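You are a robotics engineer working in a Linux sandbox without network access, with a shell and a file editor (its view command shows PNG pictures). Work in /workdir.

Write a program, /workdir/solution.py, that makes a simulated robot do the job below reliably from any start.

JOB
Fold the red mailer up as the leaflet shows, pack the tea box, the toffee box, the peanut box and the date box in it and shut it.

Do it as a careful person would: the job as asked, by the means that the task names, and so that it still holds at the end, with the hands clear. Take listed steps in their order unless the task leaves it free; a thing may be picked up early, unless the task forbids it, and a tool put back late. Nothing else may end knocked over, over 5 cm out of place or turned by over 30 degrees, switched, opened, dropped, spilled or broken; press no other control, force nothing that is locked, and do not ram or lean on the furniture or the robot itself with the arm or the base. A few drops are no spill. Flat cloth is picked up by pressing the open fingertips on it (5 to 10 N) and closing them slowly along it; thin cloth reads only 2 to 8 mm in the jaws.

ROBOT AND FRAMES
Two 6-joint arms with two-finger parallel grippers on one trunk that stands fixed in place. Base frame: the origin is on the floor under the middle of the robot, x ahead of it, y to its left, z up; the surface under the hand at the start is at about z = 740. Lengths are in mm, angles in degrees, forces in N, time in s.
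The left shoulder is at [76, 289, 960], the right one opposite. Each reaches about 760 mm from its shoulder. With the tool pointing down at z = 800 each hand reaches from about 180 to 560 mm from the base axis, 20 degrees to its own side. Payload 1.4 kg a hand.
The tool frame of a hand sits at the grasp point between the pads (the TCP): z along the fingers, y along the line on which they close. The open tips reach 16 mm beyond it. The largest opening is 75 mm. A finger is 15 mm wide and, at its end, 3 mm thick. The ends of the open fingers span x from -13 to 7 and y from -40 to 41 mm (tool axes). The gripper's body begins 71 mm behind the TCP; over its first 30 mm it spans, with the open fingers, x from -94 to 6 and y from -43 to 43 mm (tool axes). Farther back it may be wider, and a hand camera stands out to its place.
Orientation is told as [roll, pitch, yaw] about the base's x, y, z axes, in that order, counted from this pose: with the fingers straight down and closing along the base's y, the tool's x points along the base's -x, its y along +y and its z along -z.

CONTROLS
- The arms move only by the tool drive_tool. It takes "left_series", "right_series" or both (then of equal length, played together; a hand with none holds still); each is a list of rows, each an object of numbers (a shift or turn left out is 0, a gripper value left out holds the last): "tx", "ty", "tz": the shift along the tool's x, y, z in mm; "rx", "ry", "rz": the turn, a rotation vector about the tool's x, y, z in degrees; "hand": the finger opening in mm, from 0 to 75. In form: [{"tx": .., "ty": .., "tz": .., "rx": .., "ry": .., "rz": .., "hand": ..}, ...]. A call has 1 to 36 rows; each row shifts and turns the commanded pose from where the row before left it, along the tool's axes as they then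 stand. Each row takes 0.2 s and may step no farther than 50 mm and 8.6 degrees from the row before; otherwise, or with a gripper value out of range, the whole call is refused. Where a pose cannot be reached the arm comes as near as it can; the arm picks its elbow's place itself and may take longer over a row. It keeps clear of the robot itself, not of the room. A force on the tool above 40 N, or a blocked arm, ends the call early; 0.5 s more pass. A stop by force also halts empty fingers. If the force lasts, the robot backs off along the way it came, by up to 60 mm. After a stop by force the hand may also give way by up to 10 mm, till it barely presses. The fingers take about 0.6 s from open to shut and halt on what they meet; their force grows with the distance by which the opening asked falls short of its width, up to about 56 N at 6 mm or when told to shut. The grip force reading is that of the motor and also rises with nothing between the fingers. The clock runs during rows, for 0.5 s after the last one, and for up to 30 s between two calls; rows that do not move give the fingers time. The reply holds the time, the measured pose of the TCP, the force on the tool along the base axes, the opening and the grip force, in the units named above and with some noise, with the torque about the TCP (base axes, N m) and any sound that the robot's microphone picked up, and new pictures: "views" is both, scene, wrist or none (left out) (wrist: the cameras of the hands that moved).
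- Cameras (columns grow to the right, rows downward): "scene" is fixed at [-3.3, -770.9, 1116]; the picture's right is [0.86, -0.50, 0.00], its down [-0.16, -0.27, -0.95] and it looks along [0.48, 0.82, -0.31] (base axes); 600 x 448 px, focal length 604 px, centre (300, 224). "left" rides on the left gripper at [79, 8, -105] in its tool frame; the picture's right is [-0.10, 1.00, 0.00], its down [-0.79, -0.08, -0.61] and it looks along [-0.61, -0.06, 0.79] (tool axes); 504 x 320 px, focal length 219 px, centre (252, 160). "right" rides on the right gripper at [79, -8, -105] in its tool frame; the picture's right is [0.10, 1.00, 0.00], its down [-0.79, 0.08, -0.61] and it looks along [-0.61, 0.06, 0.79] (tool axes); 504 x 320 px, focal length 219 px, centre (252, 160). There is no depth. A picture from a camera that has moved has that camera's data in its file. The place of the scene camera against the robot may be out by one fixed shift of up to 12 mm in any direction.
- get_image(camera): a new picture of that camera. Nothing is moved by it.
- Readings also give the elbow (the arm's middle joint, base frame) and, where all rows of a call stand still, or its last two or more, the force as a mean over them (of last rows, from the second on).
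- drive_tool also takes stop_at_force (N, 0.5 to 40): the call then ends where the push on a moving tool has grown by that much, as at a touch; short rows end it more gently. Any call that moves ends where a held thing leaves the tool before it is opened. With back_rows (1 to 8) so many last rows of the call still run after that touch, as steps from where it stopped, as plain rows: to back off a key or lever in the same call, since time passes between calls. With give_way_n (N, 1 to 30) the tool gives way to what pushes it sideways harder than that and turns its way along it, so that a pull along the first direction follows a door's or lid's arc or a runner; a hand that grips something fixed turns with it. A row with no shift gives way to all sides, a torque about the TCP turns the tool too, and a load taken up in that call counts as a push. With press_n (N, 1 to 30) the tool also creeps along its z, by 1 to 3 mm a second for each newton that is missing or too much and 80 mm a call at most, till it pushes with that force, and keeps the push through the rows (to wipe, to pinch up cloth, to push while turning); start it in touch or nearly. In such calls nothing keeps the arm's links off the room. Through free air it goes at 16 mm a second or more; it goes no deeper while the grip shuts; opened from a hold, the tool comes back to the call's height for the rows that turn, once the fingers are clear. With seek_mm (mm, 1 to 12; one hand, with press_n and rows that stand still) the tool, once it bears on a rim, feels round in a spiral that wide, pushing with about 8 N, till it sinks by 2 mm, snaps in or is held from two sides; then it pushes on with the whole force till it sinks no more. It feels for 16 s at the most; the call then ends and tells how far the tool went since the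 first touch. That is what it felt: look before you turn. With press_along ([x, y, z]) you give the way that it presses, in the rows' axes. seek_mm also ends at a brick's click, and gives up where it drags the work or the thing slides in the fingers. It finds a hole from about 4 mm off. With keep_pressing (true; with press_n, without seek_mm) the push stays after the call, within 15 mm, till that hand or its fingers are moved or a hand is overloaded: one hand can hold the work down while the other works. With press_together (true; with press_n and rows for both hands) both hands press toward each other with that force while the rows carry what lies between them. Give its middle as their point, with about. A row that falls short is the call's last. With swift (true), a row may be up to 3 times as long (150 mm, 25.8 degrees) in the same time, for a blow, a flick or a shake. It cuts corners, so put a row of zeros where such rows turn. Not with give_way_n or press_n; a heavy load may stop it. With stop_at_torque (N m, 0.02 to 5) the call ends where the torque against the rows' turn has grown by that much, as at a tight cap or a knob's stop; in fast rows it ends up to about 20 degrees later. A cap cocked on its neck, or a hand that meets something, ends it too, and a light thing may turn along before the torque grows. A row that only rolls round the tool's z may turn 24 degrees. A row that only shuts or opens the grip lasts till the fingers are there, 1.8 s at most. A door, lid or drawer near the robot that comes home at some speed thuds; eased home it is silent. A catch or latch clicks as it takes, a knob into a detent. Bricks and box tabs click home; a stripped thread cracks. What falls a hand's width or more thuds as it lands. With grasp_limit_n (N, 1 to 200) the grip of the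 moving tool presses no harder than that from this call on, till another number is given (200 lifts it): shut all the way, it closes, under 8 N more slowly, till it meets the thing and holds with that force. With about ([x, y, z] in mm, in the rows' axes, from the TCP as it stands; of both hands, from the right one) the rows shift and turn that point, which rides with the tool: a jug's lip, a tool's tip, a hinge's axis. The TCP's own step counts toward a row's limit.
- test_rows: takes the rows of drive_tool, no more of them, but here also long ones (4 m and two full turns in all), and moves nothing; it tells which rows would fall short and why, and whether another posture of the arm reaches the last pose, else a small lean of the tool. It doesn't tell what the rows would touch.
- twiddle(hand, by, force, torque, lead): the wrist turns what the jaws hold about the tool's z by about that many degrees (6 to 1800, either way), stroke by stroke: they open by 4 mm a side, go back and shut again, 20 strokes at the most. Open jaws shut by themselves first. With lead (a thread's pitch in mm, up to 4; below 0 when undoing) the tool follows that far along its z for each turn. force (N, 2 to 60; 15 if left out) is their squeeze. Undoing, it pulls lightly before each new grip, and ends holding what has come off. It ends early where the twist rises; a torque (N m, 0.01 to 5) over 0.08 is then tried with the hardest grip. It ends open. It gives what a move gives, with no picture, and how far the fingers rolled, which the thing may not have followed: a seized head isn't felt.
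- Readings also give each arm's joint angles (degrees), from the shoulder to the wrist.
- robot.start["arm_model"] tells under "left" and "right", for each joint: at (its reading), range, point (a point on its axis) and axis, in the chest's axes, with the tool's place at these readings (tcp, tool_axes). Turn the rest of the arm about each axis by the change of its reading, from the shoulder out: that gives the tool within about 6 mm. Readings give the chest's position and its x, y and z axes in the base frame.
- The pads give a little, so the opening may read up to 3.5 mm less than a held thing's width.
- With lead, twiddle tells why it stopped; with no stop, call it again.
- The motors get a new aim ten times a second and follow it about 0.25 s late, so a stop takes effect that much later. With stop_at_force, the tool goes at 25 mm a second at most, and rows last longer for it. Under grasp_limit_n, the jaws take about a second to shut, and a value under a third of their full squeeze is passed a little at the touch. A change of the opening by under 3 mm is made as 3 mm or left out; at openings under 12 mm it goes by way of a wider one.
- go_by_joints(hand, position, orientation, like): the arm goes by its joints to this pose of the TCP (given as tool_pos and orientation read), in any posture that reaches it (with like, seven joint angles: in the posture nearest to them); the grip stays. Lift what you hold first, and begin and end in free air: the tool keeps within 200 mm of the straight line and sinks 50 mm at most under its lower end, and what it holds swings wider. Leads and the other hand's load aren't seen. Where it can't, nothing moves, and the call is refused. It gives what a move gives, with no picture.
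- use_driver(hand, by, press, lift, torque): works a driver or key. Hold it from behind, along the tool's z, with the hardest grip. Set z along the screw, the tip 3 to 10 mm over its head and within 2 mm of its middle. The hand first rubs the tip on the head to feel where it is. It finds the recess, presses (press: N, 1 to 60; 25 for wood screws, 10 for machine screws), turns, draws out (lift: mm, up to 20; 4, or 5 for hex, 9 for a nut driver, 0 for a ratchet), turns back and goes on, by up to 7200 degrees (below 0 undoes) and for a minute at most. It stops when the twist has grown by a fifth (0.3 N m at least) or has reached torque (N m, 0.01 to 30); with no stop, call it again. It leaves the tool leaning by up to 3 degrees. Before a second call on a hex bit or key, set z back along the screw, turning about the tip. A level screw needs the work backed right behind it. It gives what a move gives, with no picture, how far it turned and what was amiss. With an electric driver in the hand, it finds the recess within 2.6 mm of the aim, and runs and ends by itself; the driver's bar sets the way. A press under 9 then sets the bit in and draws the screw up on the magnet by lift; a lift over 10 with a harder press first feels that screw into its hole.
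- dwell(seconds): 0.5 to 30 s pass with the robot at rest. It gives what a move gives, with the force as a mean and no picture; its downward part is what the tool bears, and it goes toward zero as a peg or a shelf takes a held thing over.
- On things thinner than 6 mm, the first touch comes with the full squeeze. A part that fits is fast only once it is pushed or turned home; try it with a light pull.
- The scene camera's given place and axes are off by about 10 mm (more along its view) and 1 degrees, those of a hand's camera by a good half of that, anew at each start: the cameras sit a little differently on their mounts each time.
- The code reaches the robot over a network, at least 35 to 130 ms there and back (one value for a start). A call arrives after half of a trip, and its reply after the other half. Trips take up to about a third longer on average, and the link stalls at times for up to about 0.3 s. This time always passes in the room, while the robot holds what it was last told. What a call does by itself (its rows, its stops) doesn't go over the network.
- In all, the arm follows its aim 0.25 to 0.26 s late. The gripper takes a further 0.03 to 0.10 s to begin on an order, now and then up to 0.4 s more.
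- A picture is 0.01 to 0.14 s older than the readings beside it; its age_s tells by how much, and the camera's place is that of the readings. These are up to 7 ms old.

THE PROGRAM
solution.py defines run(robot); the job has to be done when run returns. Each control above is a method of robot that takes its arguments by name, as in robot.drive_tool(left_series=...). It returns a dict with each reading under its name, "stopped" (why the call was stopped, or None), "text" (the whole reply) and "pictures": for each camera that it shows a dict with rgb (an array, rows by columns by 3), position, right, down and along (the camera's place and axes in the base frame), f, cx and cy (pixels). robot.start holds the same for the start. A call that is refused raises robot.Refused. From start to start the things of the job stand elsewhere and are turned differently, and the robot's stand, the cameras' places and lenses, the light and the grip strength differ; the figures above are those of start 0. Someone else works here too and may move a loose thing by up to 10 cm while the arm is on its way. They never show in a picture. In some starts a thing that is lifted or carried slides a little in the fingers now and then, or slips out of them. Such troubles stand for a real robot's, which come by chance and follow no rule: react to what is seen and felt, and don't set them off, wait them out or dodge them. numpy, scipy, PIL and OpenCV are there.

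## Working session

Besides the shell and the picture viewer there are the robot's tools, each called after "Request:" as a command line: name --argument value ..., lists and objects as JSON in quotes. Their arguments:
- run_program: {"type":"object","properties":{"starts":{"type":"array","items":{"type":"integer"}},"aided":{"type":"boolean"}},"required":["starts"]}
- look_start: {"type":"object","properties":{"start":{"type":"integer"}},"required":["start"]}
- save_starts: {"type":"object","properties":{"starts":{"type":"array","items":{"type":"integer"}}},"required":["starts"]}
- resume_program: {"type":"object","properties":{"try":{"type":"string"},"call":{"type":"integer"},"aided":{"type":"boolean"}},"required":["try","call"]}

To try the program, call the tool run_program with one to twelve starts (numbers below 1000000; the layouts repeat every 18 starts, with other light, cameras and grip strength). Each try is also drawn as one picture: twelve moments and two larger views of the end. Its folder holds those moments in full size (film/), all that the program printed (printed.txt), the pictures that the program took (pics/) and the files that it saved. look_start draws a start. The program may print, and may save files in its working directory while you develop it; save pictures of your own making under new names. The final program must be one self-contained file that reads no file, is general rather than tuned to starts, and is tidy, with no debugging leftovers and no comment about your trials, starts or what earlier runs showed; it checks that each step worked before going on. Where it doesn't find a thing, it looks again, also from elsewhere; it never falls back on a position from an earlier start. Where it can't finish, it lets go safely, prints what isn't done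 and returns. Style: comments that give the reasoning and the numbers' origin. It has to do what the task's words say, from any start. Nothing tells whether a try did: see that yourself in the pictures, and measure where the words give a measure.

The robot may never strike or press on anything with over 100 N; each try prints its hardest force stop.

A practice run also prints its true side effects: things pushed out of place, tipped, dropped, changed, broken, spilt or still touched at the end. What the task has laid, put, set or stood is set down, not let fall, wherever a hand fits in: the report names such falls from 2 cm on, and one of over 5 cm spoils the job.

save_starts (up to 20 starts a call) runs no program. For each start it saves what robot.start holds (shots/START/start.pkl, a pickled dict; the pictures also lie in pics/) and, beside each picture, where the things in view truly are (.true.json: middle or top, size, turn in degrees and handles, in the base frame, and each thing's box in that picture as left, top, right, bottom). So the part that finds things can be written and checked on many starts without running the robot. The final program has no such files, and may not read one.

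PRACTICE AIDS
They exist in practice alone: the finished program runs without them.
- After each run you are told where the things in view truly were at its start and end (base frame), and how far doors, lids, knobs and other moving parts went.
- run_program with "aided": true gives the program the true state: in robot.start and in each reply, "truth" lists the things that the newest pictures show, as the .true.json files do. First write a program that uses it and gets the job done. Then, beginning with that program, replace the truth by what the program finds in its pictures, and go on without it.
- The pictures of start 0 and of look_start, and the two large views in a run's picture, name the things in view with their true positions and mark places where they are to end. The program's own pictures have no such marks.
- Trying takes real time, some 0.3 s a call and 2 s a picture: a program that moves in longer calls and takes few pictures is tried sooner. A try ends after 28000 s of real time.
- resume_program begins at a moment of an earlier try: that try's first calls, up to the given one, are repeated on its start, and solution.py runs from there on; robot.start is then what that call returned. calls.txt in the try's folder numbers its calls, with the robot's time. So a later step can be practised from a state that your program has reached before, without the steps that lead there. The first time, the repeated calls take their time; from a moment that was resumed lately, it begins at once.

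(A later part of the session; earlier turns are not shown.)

```bash
cd /workdir && ls && cat solution.py && cat dev/core.py
```

```text
dev
dry
o
p
pics
runs
shots
solution.py
start0
tmp
import sys; sys.path.insert(0,'/workdir/dev')
from steps import *
def f(b):
    if b.dry: b.A.update(LOW=90,LWT=83,LIW=97,ROW=90,RWT=87,RIW=93)
    S=Side(b,'right'); pinch_front(S,LOW); tuck_crease(S); b.mark('tuck')
    wing_crease(S); S.move(Way((0,-220,140),ori(-15,-40,150))); unpinch(S,LOW); b.mark('rwing')
    if b.dry: b.A['RLW']=98
    S=Side(b,'left'); S.move(Way((0,-220,140),ori(-15,-40,180)),Way((0,220,140),ori(-15,40,180))); pinch_front(S,LOW); wing_crease(S); b.mark('lwing')
    if b.dry: b.A['LLW']=98
    S.move(Way((0,-200,180),ori(-15,-40,180)))
    shut(S); b.mark('shut')
run=session(f,42,'tray')
import pickle, time, os, sys, glob
import numpy as np
from kin import *
np.set_printoptions(precision=1,suppress=True,linewidth=170)
KP=np.radians([80,80,80,10,10,10.])*1000
STICK=np.array([.12,.42,.28,.22,.24,.18])
CAL17={'left':np.array([1.0,0.0,0.3,-0.9,2.27,1.03]),'right':np.array([0.97,1.3,-1.7,1.1,2.57,-3.05])}
TIP=np.array([2,0,16.])
KNOWN={'arm_model','stopped','text','clock','chest position','chest axes','truth','pictures'}|{h+'_'+k for h in SG for k in ['tool_pos','orientation','wrist_force','mean force','torque','opening','grip_force','joint angles','elbow']}|{h+" joints allow a turn about the tool's z of" for h in SG}
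def V(*a): return np.array(a,float)
def dirn(az): return V(np.cos(np.radians(az)),np.sin(np.radians(az)),0)
def axes(z,x=None,y=None):
    z=unit(z)
    if x is not None: x=unit(x-z*(x@z)); y=np.cross(z,x)
    else: y=unit(y-z*(y@z)); x=np.cross(y,z)
    return np.array([x,y,z]).T
def lean(az,tilt,xdir=None,ydir=None):
    z=rz(az)@ry(-tilt)@V(0,0,-1)
    return axes(z,x=dirn(xdir)) if xdir is not None else axes(z,y=dirn(ydir))
def slerp(A,B,t): return A@Rv(t*rv(A.T@B))
class Way:
    """tool point `tip` at p, tool axes R, pushing with F"""
    def __init__(s,p,R,F=(0,0,0),tip=TIP,A=None):
        s.p=np.array(p,float); s.R=R; s.F=np.array(F,float); s.tip=np.array(tip,float); s.A=A
    @property
    def M(s): return T(s.R,s.p-s.R@s.tip)
    def to(s,B): return Way(B[:3,:3]@s.p+B[:3,3],B[:3,:3]@s.R,B[:3,:3]@s.F,s.tip,s.A)
    def by(s,x=0,y=0,z=0,F=(0,0,0),A=None): return Way(s.p+[x,y,z],s.R,F,s.tip,A)
    def mirror(s):
        m=np.diag([1.,-1,1]); A=s.A and {({'L':'R','R':'L'}.get(k[0],k[0])+k[1:] if len(k)==3 and k!='LID' else k):v for k,v in s.A.items()}
        return Way(m@s.p,m@s.R@m,m@s.F,m@s.tip,A)
    def mix(s,o,t): return Way(s.p+t*(o.p-s.p),slerp(s.R,o.R,t),s.F+t*(o.F-s.F),s.tip+t*(o.tip-s.tip))
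OTHER={'left':'right','right':'left'}
class Rig:
    def __init__(s,robot,state=None):
        s.robot=robot; s.r=robot.start; s.log=[dict(kind='start',r=robot.start)]; s.n=0; s.truth={}; s.A={}; s.hist=[]
        s.cal=CAL17; s.B=T(rz(-.17),[432.26,24.56,740]); s.dry=type(robot).__name__=='Fake'; s.ims=[]; s.base=0
        s.q={h:ik(h,pose(s.r,h))[0] for h in SG}; s.lead={h:np.zeros(6) for h in SG}
        s.goal={h:s.at(h) for h in SG}
        if state: s.__dict__.update(state)
        s.note(robot.start)
    def state(s): return pickle.loads(pickle.dumps({k:getattr(s,k) for k in ('q','lead','goal','B','A','cal')}))
    def save(s):
        pickle.dump(s.log,open('log.pkl','wb')); pickle.dump(s.hist,open('hist.pkl','wb'))
    def mark(s,name):
        s.hist.append((name,s.base+s.n,s.state())); print('== mark',name,s.base+s.n)
    def note(s,r):
        for t in r.get('truth') or []:
            k=t['name'].replace('red mailer ',''); s.truth[k]=t
            if 'now' in t: s.A['LID' if k=='lid' else ''.join(w[0] for w in k.split()).upper()]=t['now']
        T_={t['name'].replace('red mailer ',''):t for t in r.get('truth') or []}; m=T_.get('red mailer')
        if m:
            ex=dirn(m['yaw']+90); c=np.array(m['centre'])
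            for key,name,sg,kids in (('BW','back wall',1,('lid','left back ear','right back ear')),('FW','front wall',-1,('left front ear','right front ear'))):
                P=[np.array(T_[k]['pivot'])-c for k in kids if k in T_]
                if name not in T_ and P: p=np.mean(P,0); s.A[key]=np.degrees(np.arctan2(p[2],sg*(p@ex)-51.5))
    def call(s,name,**kw):
        r=getattr(s.robot,name)(**kw); s.n+=1
        if 'left_tool_pos' in r: s.r=r
        s.note(r); s.log.append(dict(kind=name,kw=kw,r=r,q=dict(s.q),B=s.B,state=s.r if 'left_tool_pos' not in r else None))
        return r
    def pic(s,cam): return s.call('get_image',camera=cam)['pictures'][cam]
    def fix(s):
        m=s.truth.get('red mailer')
        if m and not s.dry: s.B=T(rz(m['yaw']+90),[*m['centre'][:2],740])
    def qread(s,h): return ik(h,pose(s.r,h))[0]
    def at(s,h,tip=TIP):
        M=fk(h,s.qread(h)+s.cal[h]); return Way(M[:3,:3]@tip+M[:3,3],M[:3,:3],tip=tip)
    def now(s,h,tip=None): return s.at(h,s.goal[h].tip if tip is None else np.array(tip,float)).to(inv(s.B))
    def want(s,h): return s.goal[h].to(inv(s.B))
    def force(s,h):
        q=s.qread(h); tau=(s.q[h]-q-s.lead[h])*KP; W=1/(STICK*KP)
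        return s.B[:3,:3].T@np.linalg.lstsq(jac(h,q+s.cal[h],s.goal[h].tip)[:3].T*W[:,None],tau*W,rcond=None)[0]
    def joints(s,h,w):
        q,over=ik(h,w.M); c=q-s.cal[h]+jac(h,q,w.tip)[:3].T@w.F/KP
        if over>0 or (c<LIM[:,0]+1).any() or (c>LIM[:,1]-1).any() or c[2]<A2+4: raise Exception(f'reach {h} {w.to(inv(s.B)).p} {c} {over}')
        return c
    def move(s,grip=None,mm=40,deg=6.5,wait=0,**kw):
        Q={}; P={}
        for h in SG:
            if h not in kw: continue
            ws=kw.pop(h); ws=ws if isinstance(ws,list) else [ws]; P[h]=ws
            a=s.goal[h]; qs=[s.joints(h,a)]
            for w in ws:
                w=w.to(s.B); D=inv(fk(h,qs[-1]))@fk(h,s.joints(h,w))
                n=int(np.ceil(max(np.linalg.norm(D[:3,3])/mm,np.linalg.norm(rv(D[:3,:3]))/deg,.01)))
                qs+=[s.joints(h,a.mix(w,(i+1)/n)) for i in range(n)]; a=w
            Q[h]=np.array(qs); s.goal[h]=a
        for h in grip or {}:
            if h not in Q: Q[h]=np.array([s.joints(h,s.goal[h])]*2)
        if s.dry: s.drycheck(P,grip or {})
        N=max(len(q) for q in Q.values())-1; rows={}
        for h,q in Q.items():
            for a,c in zip(q,q[1:]):
                D=inv(fk(h,a))@fk(h,c); N=max(N,int(np.ceil((len(q)-1)*max(np.linalg.norm(D[:3,3])/42,np.linalg.norm(rv(D[:3,:3]))/6.6))))
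        for h,q in Q.items():
            t=np.r_[np.linspace(0,len(q)-1,N+1),[len(q)]*wait]; q=np.array([np.interp(t,np.arange(len(q)),c) for c in q.T]).T; rows[h]=[]
            for a,c in zip(q,q[1:]):
                s.lead[h]=np.clip(s.lead[h]+2*(c-a),-STICK,STICK); D=inv(fk(h,s.q[h]))@fk(h,c+s.lead[h]); s.q[h]=c+s.lead[h]
                row=dict(zip(('tx','ty','tz','rx','ry','rz'),map(float,[*D[:3,3],*rv(D[:3,:3])])))
                k=max(np.linalg.norm(D[:3,3])/50,np.linalg.norm(rv(D[:3,:3]))/8.6)
                if k>1: raise Exception(f'row too long {k}')
                if grip and h in grip: row['hand']=float(grip[h])
                rows[h].append(row)
        for k in range(0,N+wait,36):
            r=s.call('drive_tool',**{h+'_series':R[k:k+36] for h,R in rows.items()},**kw)
            odd=[k for k in r if k not in KNOWN]
            if r['stopped'] or odd: print('   !',r['stopped'],{k:str(r[k])[:150] for k in odd})
            if r['stopped'] or any('out of reach' in k for k in odd): raise Exception('stopped')
        return r
    def drycheck(s,P,grip):
        import geo
        for h,ws in P.items():
            for w in ws:
                if w.A is None: continue
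                s.A.update(w.A); H={k:((w if k==h else s.want(k)).M,grip.get(k,s.r[k+'_opening'])) for k in SG}
                m=geo.check(s.B,s.A,H); print('#',w.A,w.p,m); s.ims.append((s.B,dict(s.A),H,str(w.A)))
    def st(s,h,tag='',*keys):
        if s.dry: return
        w=s.now(h); m=s.truth.get('red mailer',{}); new={t['name'] for t in s.r.get('truth') or []}
        ch={k:v for k,v in s.A.items() if abs(v-s.__dict__.setdefault('shown',{}).get(k,0))>.7 or k in keys}; s.shown.update(ch)
        print(s.base+s.n,tag,h[0],w.p,'F',s.force(h),f"op{s.r[h+'_opening']:.0f}",[int(v) for v in m.get('centre',[])],m.get('yaw'),m.get('tilt') or '',' '.join(f'{k}={v:.0f}' for k,v in sorted(ch.items())))
def session(fn,run_no=None,mark=None,cls=None):
    def run(robot):
        import traceback
        old=sys.stdout; sys.stdout=open('out.txt','w',buffering=1); st=None; base=0
        if run_no:
            _,base,st=[e for e in pickle.load(open(glob.glob(f'/workdir/runs/{run_no:03d}_*')[0]+'/hist.pkl','rb')) if e[0]==mark][-1]
        b=(cls or Rig)(robot,st); b.base=base; robot_b.append(b)
        try: fn(b)
        except Exception as e: print('Exception',e,[f'{f.name}:{f.lineno}' for f in traceback.extract_tb(e.__traceback__)[1:]])
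        finally:
            b.mark('end'); b.save(); sys.stdout=old
    return run
robot_b=[]
```

```bash
cd /workdir && cat dev/steps.py
```

```text
from core import *
def ori(tx,ty,xaz): return axes(V(-np.tan(np.radians(tx)),-np.tan(np.radians(ty)),-1),x=dirn(xaz))
def padtip(R,e,op): return V(7,-np.sign(R[:,1]@e)*op/2,16)
Z=V(0,0,1)
class Hinge:
    def __init__(s,c,out,n=Z): s.c=np.array(c,float); s.o=np.array(out,float); s.n=np.array(n,float); s.k=np.cross(s.o,s.n)
    def G(s,a): return Rv(s.k*a)
    def pt(s,a,r,side=(0,0,0),off=1.5): return s.c+s.G(a)@(s.o*r-off*s.n)+side
    def F(s,a,N,Ft): return s.G(a)@(Ft*s.n-N*s.o)
FW=Hinge((-51.5,0,1.5),(-1,0,0)); BW=Hinge((51.5,0,1.5),(1,0,0))
def Y(y): return V(0,y,0)
def drag(b,x,y=0):
    c=V(55,0,3); R=lean(-40,25,ydir=50); w=Way(c,R); d=inv(b.B)@V(x,y,740,1)
    b.move(left=[w.by(z=40),w.by(z=5)],right=Way((-30,-200,130),lean(30,25,xdir=-120)),grip={'left':0})
    b.move(left=[w.by(F=(0,0,-2)),w.by(F=(0,0,-7)),w.by(d[0],d[1],F=V(0,0,-7)+3*unit([d[0],d[1],0])),w.by(d[0],d[1],F=(0,0,-1)),w.by(d[0],d[1],30)],mm=10)
    b.st('left','dragged')
    if b.dry: b.B=T(None,[x,y,740])
    b.fix()
def hold(b,h,w,N=22,up=50,**kw):
    b.move(**{h:[w.by(z=up,A={}),w.by(z=10,A={})]},grip={h:0,**kw.pop('grip',{})},**kw)
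    b.move(**{h:[w.by(z=-4),w.by(z=-2,F=(0,0,-N))]},mm=10); b.st(h,'hold')
    return lambda x=0,y=0: w.by(z=-2,F=(x,y,-N))
def letgo(b,h,w,*up,**kw):
    b.move(**{h:[w.by(z=-2),w.by(z=5)]+[w.by(*u,A={}) for u in up]},mm=25,**kw)
def engage(b,h,w,e,gap=8):
    s=w.by(*(-gap*e)[:2])
    b.move(**{h:[s.by(z=8,A={}),s.by(z=2),s.by(z=-6)]},mm=8); b.st(h,'touch')
    z=b.now(h).p[2] if not b.dry else 0
    b.move(**{h:[s.by(z=z,F=e+V(0,0,-3)),w.by(*(3*e)[:2],z,F=2.5*e+V(0,0,-3))]},mm=5); b.st(h,'slide')
    d=b.now(h).p-w.p
    return (d@e)*e+V(0,0,d[2]) if not b.dry else V(0,0,0)
def front_lift(b):
    H=Way((-12,10,3),ori(17,32,120)); e=dirn(0); op=30; y=-14
    R=ry(-12)@lean(90,27,xdir=-90); tip=padtip(R,e,op); w=Way((-111.8,y,0),R,tip=tip)
    push=hold(b,'left',H,right=w.by(-8,0,30),grip={'right':op})
    d=engage(b,'right',w,e)
    at=lambda a,N,Ft=3.5,r=60.3: Way(d+FW.pt(a,r,Y(y),1),R,FW.F(a,N,Ft*min(1,a/12)),tip,{'FW':a})
    b.move(right=[w.by(*d,F=V(8,0,-2))],left=push(-4),mm=6)
    b.move(right=[at(a,8) for a in range(5,46,8)],left=push(-5),mm=6,wait=8); b.st('right','up')
    b.move(right=[at(30,6),at(22,2,0),at(22,0,0,72)],left=push(),mm=20); b.st('right','set')
    s=fedge(d,15,0,0); s.p[2]=max(s.p[2],d[2]+3)
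    b.move(right=s.by(-30,0,35),grip={'right':0}); b.move(right=[s.by(-16),s.by(F=(1.5,0,0))],mm=12); b.st('right','under')
    for seg in ((25,40),(55,70,84)):
        b.move(right=[fedge(d,a,np.interp(a,[20,70],[3,1]),3.5) for a in seg],left=push(-4),mm=8); b.st('right',seg[-1])
    w=fedge(d,36,0,0); b.move(right=[fedge(d,60,1,1),w,w.by(-8,-30,40,A={})],left=push(),mm=20); b.st('right','free','FW')
    letgo(b,'left',H,(0,10,40)); b.fix(); return d
def fedge(d,a,N,Ft):
    return Way(d+FW.pt(a,60.3,Y(-55))+V(-3,0,-14),ori(-10,-30,-90),FW.F(a,N,Ft),A={'FW':a})
def front_crease(b,d,a0):
    S=Side(b,'right')
    at=lambda a,Ft=3.5: Way(d+FW.pt(a,47,Y(-55),4),ori(*[np.interp(a,[90,150],c) for c in ((-10,-8),(-30,-15),(-90,-100))]),FW.F(a,0,Ft),A={'FW':min(a,155)})
    s=fedge(d,a0,0,0)
    S.move([s.by(20,-90,60,A={}),s.by(-14,-20,30,A={}),s.by(-14,A={})],grip=0)
    S.move([s.by(F=(1,0,0)),fedge(d,65,1,2),fedge(d,80,1,3.5)],mm=12); S.st('edge')
    for seg in ((100,115),(130,)): S.move([at(a,4.5) for a in seg],mm=10); S.st(seg[-1])
    for a,F in ((145,8),(155,11),(158,14)): S.move(at(a,F),mm=8); S.st(F,'FW')
    b.call('dwell',seconds=5); S.st('held','FW')
    w=at(72,0); S.move([at(140,4),at(120,2),at(100,1),w,w.by(-5,-60,40,A={})],mm=20); S.st('free','FW'); b.fix()
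def back_lift(b):
    H=Way((8,20,3),ori(-17,8,90)); e=dirn(160.4); k=dirn(70.4); op=50
    R0_=Rv(k*6)@lean(70.4,42,xdir=250.4); R90=lean(90,45,xdir=-90)
    tip=padtip(R0_,e,op); E=V(196,-105,0); w=Way(E,R0_,tip=tip); toH=unit((H.p-E)*[1,1,0])
    b.move(left=H.by(z=70),right=Way((-20,-170,120),R90,tip=tip))
    push=hold(b,'left',H,right=w.by(*(-8*e)[:2],30),grip={'right':op})
    d=engage(b,'right',w,e)
    def at(a,N=6,under=0,Ft=1.7):
        G=BW.G(a); r=np.interp(a,[25,70],[144.5,125]) if under else 144.5
        return Way(d+BW.pt(a,r,Y(-105))-Z*under*np.interp(a,[25,70],[1,0]),slerp(R0_,R90,np.clip((a-10)/85,0,1)),G@(N*toH+Z*Ft*min(1,a/10)),tip,{'BW':a})
    b.move(right=[w.by(*d,F=6*toH+V(0,0,-2))],left=push(*(-3*toH)[:2]),mm=6)
    b.move(right=[at(a) for a in (5,15,25,34)],mm=14,wait=8); b.st('right','first')
    b.move(right=[at(a) for a in (25,18)]+[at(14).by(),at(14).by(*(-12*e))],left=push(),mm=20); b.st('right','set')
    b.move(right=[w.by(*(d-12*e+3*Z)),w.by(*(d+3*Z),F=5*toH)],mm=10); b.st('right','again')
    for seg in ((10,25,35),(45,60),(75,86,97)):
        b.move(right=[at(a,np.interp(a,[25,70],[5,0]),14) for a in seg],mm=14); b.st('right',seg[-1])
    b.call('dwell',seconds=5)
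    w=at(45,0,1,0)
    b.move(right=[at(80,0,1),at(60,0,1,0),w,w.by(0,-60,20,A={})],mm=25); b.st('right','free')
    letgo(b,'left',H,(-10,10,60),(-10,60,90)); b.st('left','free','BW','LID'); b.fix(); return d
class Side:
    """plans are written for the right hand working on the right side; s=-1 mirrors them"""
    def __init__(s,b,h): s.b=b; s.h=h; s.o=OTHER[h]; s.m=(lambda w:w) if h=='right' else (lambda w:w.mirror()); s.P='R' if h=='right' else 'L'
    def move(s,work=None,hold=None,grip=None,hgrip=None,**kw):
        for h,w in ((s.h,work),(s.o,hold)):
            if w is not None: kw[h]=[s.m(x) for x in w] if isinstance(w,list) else s.m(w)
        return s.b.move(grip={h:g for h,g in ((s.h,grip),(s.o,hgrip)) if g is not None},**kw)
    def st(s,*a): s.b.st(s.h,*a)
    def now(s): return s.m(s.b.now(s.h))
    def press(s,w,N=22,op=0,via=(),**kw):
        s.move(hold=[*via,w.by(z=40,A={}),w.by(z=10,A={})],hgrip=op,**kw)
        s.move(hold=[w.by(z=-4),w.by(z=-2,F=(0,0,-N))],mm=10); s.b.st(s.o,'hold')
        return lambda x=0,y=0: w.by(z=-2,F=(x,y,-N))
    def release(s,w,*up): s.move(hold=[w.by(z=-2),w.by(z=5)]+[w.by(*u,A={}) for u in up],mm=25)
FAR=Way((-8,154,3),lean(-103,28,xdir=-103))
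def back_crease(b,d,a0):
    S=Side(b,'right'); O=lambda t: ori(-5+10*t,-40+20*t,-82-30*t)
    def at(a,Ft=2,t=None,drag=0):
        t=np.clip((a-100)/35,0,1) if t is None else t
        return Way(d+BW.pt(a,122-42*t,Y(-102+36*t),4),O(np.clip((a-60)/80,0,1)),BW.F(a,drag,Ft)+Y(drag),A={'BW':min(a,155)})
    def edge(a,N=3): return Way(d+BW.pt(a,148,Y(-102))+V(2,0,-20),O(np.clip((a-60)/80,0,1)),BW.F(a,N,1.5),A={'BW':a})
    s=edge(a0)
    push=S.press(FAR,op=60,via=[FAR.by(0,0,100)],work=[s.by(18,-30,25,A={}),s.by(18,A={})],grip=0)
    S.move([s.by(F=(-2,0,0)),edge(60),edge(72,2)],mm=14); S.st('edge')
    S.move([at(90),at(102)],mm=14); S.st(102)
    for a in (115,128,138): S.move(at(a,2.5,drag=2),mm=12); S.st(a,'BW')
    for a,F in ((148,5),(156,7),(158,9)): S.move(at(a,F),mm=8); S.st(F,'BW')
    b.call('dwell',seconds=5); S.st('held','BW')
    w=at(72,0,0); S.move([at(140,2),at(120,1,.8,-1),at(100,.5,.3,-.5),at(88,0,0),w,w.by(0,-70,20,A={})],mm=20); S.st('free','BW','LID'); b.fix()
def ear(S,front,d=0):
    W=FW if front else BW; k=('RFE' if front else 'RBE'); b=S.b
    E=Hinge(W.pt(82,11.5,Y(-90),0),Y(-1),V(1 if front else -1,0,0))
    O=np.array([(-22,-35,-85),(-11,-46,-76),(10,-42,-80)] if front else [(2,-43,-195),(-24,-38,-203),(-43,-46,-214)])
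    at=lambda a,Ft=1.8,r=36,off=6: Way(d+E.pt(a,r,off=off),ori(*[np.interp(a,[0,70,150],c) for c in O.T]),E.F(a,0,Ft),A={k:np.clip(a,0,150)})
    s=at(0,0,36,24)
    S.move([s.by(0,-50,45,A={}),s.by(0,-35,5,A={}),s],grip=0); S.st('behind')
    for seg in ((0,20,40),(60,80),(100,120),(135,150)):
        S.move([at(a) for a in seg],mm=8); S.st(seg[-1])
    b.call('dwell',seconds=3); S.st('held')
    w=at(70,0); S.move([at(130,1),at(110,.5),at(90,0),w,w.by(0,-40,30,A={})],mm=10); S.st('free')
    if b.dry: b.A[S.P+k[1:]]=90
def chainpt(ow,phi,r,x=0,off=1.5):
    """point r along the right inner wall's outer face; outer wall at ow, the two top creases sharing phi"""
    u=lambda a: V(0,-np.cos(np.radians(a)),np.sin(np.radians(a)))
    return V(x,-93.25,1.5)+61.15*u(ow)+6.7*u(ow+phi/2)+r*u(ow+phi)-off*u(ow+phi+90),u(ow+phi),u(ow+phi+90)
def chainA(ow,phi): return {'ROW':ow,'RWT':phi/2,'RIW':phi/2}
def restore(S,d):
    b=S.b
    at=lambda a,Ft=0: Way(d+FW.pt(a,48,Y(-70),5),ori(-10,-30,-90),FW.F(a,0,Ft),A={'FW':max(a,73)})
    S.move([at(50).by(0,-80,20),at(50),at(70),at(92,1)],mm=20); S.st('fw')
    S.move([at(70),at(55),at(55).by(0,-110,30)],mm=15)
    at=lambda a,Ft=0: Way(d+BW.pt(a,122,Y(-102),4),ori(0,-38,-90),BW.F(a,0,Ft),A={'BW':np.clip(a,72,92)})
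    s=at(56); S.move([s.by(-60,-80,0,A={}),s.by(0,-70,10,A={}),s.by(0,-40,0,A={}),s])
    S.move([at(72),at(94,1)],mm=20); S.st('bw')
    S.move([at(78),at(66),at(66).by(0,-80,10)],mm=15); S.st('restored','FW','BW')
    if b.dry: b.A.update(FW=80,BW=80)
MID=Way((-51.5,46,34),ori(0,42,90))
def side_lift(S):
    b=S.b; e=V(0,1,0); op=40; x=-24
    R=rx(12)@lean(0,25,xdir=180); tip=padtip(R,e,op); w=Way((x,-218,0),R,tip=tip)
    S.move(w.by(0,-8,30),[MID.by(0,60,80,A={}),MID.by(0,25,42,A={}),MID.by(A={})],grip=op,hgrip=36)
    S.move(hold=MID,hgrip=0,grasp_limit_n=25,wait=4); push=lambda x=0,y=0: MID.by(F=(x,y,-16)); S.move(hold=push()); b.st(S.o,'pinch')
    d=engage(b,S.h,S.m(w),S.m(Way(e,R)).p); d=S.m(Way(d,R)).p
    def at(a,N=None,Ft=2):
        p,u,n=chainpt(0,a,57,x,1); N=np.interp(a,[5,20],[4.5,7]) if N is None else N
        return Way(d+p,R,-N*u+Ft*min(1,a/20)*n,tip,chainA(0,a))
    S.move(w.by(*d,F=(0,4.5,-2)),push(0,-2),mm=6)
    for seg in ((5,10,20),(30,40),(50,),(60,)):
        S.move([at(a) for a in seg],push(0,-4),mm=7); S.st(seg[-1])
    S.move([at(45,4),at(30,1,0),at(25,0,0).by(0,-15)],push(),mm=8); S.st('set'); return d
def chain2(ow,t1,t2,r,x=0,off=1.5):
    u=lambda a: V(0,-np.cos(np.radians(a)),np.sin(np.radians(a))); phi=t1+t2
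    return V(x,-93.25,1.5)+61.15*u(ow)+6.7*u(ow+t1)+r*u(ow+phi)-off*u(ow+phi+90),u(ow+phi),u(ow+phi+90)
def side_at(d):
    x=-8; sy=np.sign(ori(-35,0,180)[1,1])
    def at(ow,t1,t2,r,op,F=2.5,ty=-3,under=0,tx=-35,pull=0):
        p,u,n=chain2(ow,t1,t2,r,x,2.5); R=ori(tx,ty,180)
        return Way(d+p+R[:,2]*under,R,F*n+pull*u,(7,sy*(op/2+(2.5 if t1+t2<90 else 0)),16),{'ROW':ow,'RWT':t1,'RIW':t2})
    return at
def side_raise(S,d):
    at=side_at(d)
    s=at(0,5,15,57,0,0,-45,16,-20); s.p[2]=max(s.p[2],d[2]+4)
    S.move([s.by(0,-30,15),s.by(0,-20),s.by(0,3,F=(0,1,0))],grip=0,mm=15); S.st('under')
    for seg in (((10,8,20,57,0,1,-45,16,-20),(25,10,26,50,0,1,-42,16,-22)),((45,12,28,30,0,1.2,-30,0,-26),(70,12,28,18,0,1.5,-18,0,-30)),((90,12,28,14,0,2,-8),)):
        S.move([at(*a) for a in seg],mm=12); S.st(seg[-1][:2])
def side_roll(S,d):
    b=S.b; at=side_at(d); K=('LWT','LIW') if S.h=='left' else ('RWT','RIW')
    S.move(at(91,16,30,14,46,2,pull=0),grip=46,wait=3); S.st('open')
    for a,pull in (((90,30,35,22,46,3),1.5),((90,50,38,22,46,3),2),((90,70,40,22,46,3),2),((90,90,40,22,46,3),3),((90,100,47,26,40,3,0),3),((90,97,60,36,34,2,3),3),((90,96,65,46,32,1.8,5),3)):
        S.move(at(*a,pull=pull),grip=a[4],mm=6,grasp_limit_n=20); S.st(a[:4],*K)
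    b.mark('rolled')
    S.move(at(90,96,65,42,32,1.8,5,pull=-1)); S.st('ease',*K)
    w=at(90,70,110,42,10,0,5); S.move(w,grip=0,wait=5,mm=2); S.st('shut',*K); b.mark('shut')
    for ty in (9,13,17): S.move(at(90,70,110,42,10,0,ty,pull=8),wait=2); S.st(ty,*K)
    S.move(grip=0,grasp_limit_n=6,wait=4); S.st('light',*K)
    S.move(at(90,90,90,42,30,0,10),grip=30,wait=3); S.st('opened',*K); S.move(w.by(-35,-8,60,A={}),mm=20); S.st('off',*K)
LIDH=Hinge((51.5,0,62.4),Z,V(-1,0,0))
def pinch_front(S,H=None,**kw):
    H=H or MID
    S.move(hold=[H.by(0,60,80,A={}),H.by(0,25,42,A={}),H.by(A={})],hgrip=36,**kw)
    S.move(hold=H,hgrip=0,grasp_limit_n=25,wait=4); push=lambda x=0,y=0: H.by(F=(x,y,-16)); S.move(hold=push()); S.b.st(S.o,'pinch'); return push
def unpinch(S,H=None):
    H=H or MID
    S.move(hold=H); S.move(hgrip=30,wait=2); S.move(hold=[H.by(0,30,45,A={}),H.by(0,130,80,A={})]); S.b.fix()
def tuck_at(t,el=30,y=-52,r=30,M=0,lam=0):
    G=Hinge(LIDH.pt(lam,99.6,off=0),Z,V(-1,0,0))
    R=G.G(t+lam)@axes(V(0,np.cos(np.radians(el)),-np.sin(np.radians(el))),x=-Z)
    return Way(G.pt(t+lam,r,Y(y),0),R,(M,0,0),A={'TF':t,'LID':lam})
def tuck_crease(S):
    b=S.b; s=tuck_at(0)
    S.move([s.by(0,-90,30,A={}),s.by(0,-45,25),s],grip=40); S.move(s,grip=0,grasp_limit_n=35,wait=4); S.st('gripped','TF','LID')
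    for t in (25,50,70): S.move([tuck_at(a,M=2) for a in (t-10,t)],deg=5); S.st(t,'TF','LID')
    b.call('dwell',seconds=2)
    w=tuck_at(32); S.move([tuck_at(50,M=1),w]); S.st('back','TF','LID'); S.move(grip=36,wait=2)
    S.move([w.by(-12,-50,20),w.by(-12,-110,20,A={})]); S.st('free','TF','LID')
def wing_at(g,op,F=0,el=15,w=38,z=112,off=2.5,up=-1):
    W=Hinge((51.5,-82,z),Y(-1),V(-1,0,0)); R=axes(V(0,np.cos(np.radians(el)),-np.sin(np.radians(el))),x=up*Z)
    return Way(W.pt(g,w,off=off),R,W.F(g,0,F),(2,-np.sign(R[0,1])*(op/2+(2.5 if g<80 else 0)),16),{'RLW':max(g,0)})
def wing_crease(S):
    b=S.b; s=wing_at(0,0,off=20); K=S.P+'LW'
    S.move([s.by(0,-60,10,A={}),s],grip=0); S.st('behind')
    for g in (0,25,50): S.move(wing_at(g,0,2.5),mm=8); S.st(g,K)
    S.move(wing_at(70,62,2.5),grip=62,wait=3); S.st('open',K)
    for g,op in ((90,62),(110,60),(130,52),(145,42)): S.move(wing_at(g,op,2.5),grip=op,mm=6,grasp_limit_n=15); S.st(g,K)
    S.move(wing_at(172,8),grip=0,wait=10,mm=3); S.st('shut',K)
    S.move(wing_at(130,50),grip=50,mm=5); S.st('opened',K)
    w=wing_at(80,62); S.move([wing_at(110,62),wing_at(95,62),w,w.by(0,-50,A={})],grip=62,mm=8); S.st('free',K)
def shut_at(lam,t,tilt,op,F=(0,0,0),rear=None,y=-20):
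    R=ry(-tilt)@ori(0,-42,-90); sy=-np.sign(R[0,1])
    if rear: return Way(LIDH.pt(lam,rear,Y(y)),R,F,(7,-sy*op/2,16),{'LID':lam,'TF':t})
    G=Hinge(LIDH.pt(lam,99.6,off=0),Z,V(-1,0,0))
    return Way(G.pt(lam+t,30,Y(y)),R,F,(7,sy*op/2,16),{'LID':lam,'TF':t})
def shut(S):
    b=S.b; K=('LID','TF')
    s=shut_at(0,30,4,56); S.move([s.by(0,-110,20,A={}),s.by(14,-70,12,A={}),s.by(14,0,8,A={}),s],grip=56); S.st('on',*K)
    for a in ((4,45,2,56,(-1,0,-2)),(6,65,0,56,(0,0,-6)),(6,85,0,56,(0,0,-6)),(8,102,0,56,(1,0,-6)),(10,120,0,56,(1.5,0,-6))): S.move(shut_at(*a),grip=a[3],mm=6,grasp_limit_n=20); S.st(a[:2],*K)
    S.move(shut_at(14,95,0,56,(-.5,0,-2.5)),mm=6); S.st('eased',*K); b.pic('scene')
    unpinch(S,LOW); b.mark('astride')
    for lam in (22,30,38,45): S.move(shut_at(lam,95,0,56,(np.interp(lam,[15,45],[-.5,.8]),0,-3)),mm=6); S.st(lam,*K)
    for lam in (45,52,58,64,70): S.move(shut_at(lam,122,lam-45,38,(0,0,-3.5)),grip=38,mm=5); S.st(lam,*K)
    b.pic('scene')
    S.move(shut_at(70,108,25,60,(0,0,-4),57),grip=60,wait=3); S.st('let',*K)
    for lam,F in ((78,4),(85,5),(90,8),(90,14)): S.move(shut_at(lam,90+(90-lam)*.6,25,60,(0,0,-F),57),mm=4); S.st(lam,*K)
    w=shut_at(90,90,25,60,rear=57); S.move([w,w.by(z=10)],mm=4); S.st('up',*K); S.move([w.by(z=50),w.by(0,-120,70)]); S.st('off',*K); b.pic('scene')
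LOW=Way((-51.5,36,36),ori(0,42,90))
```

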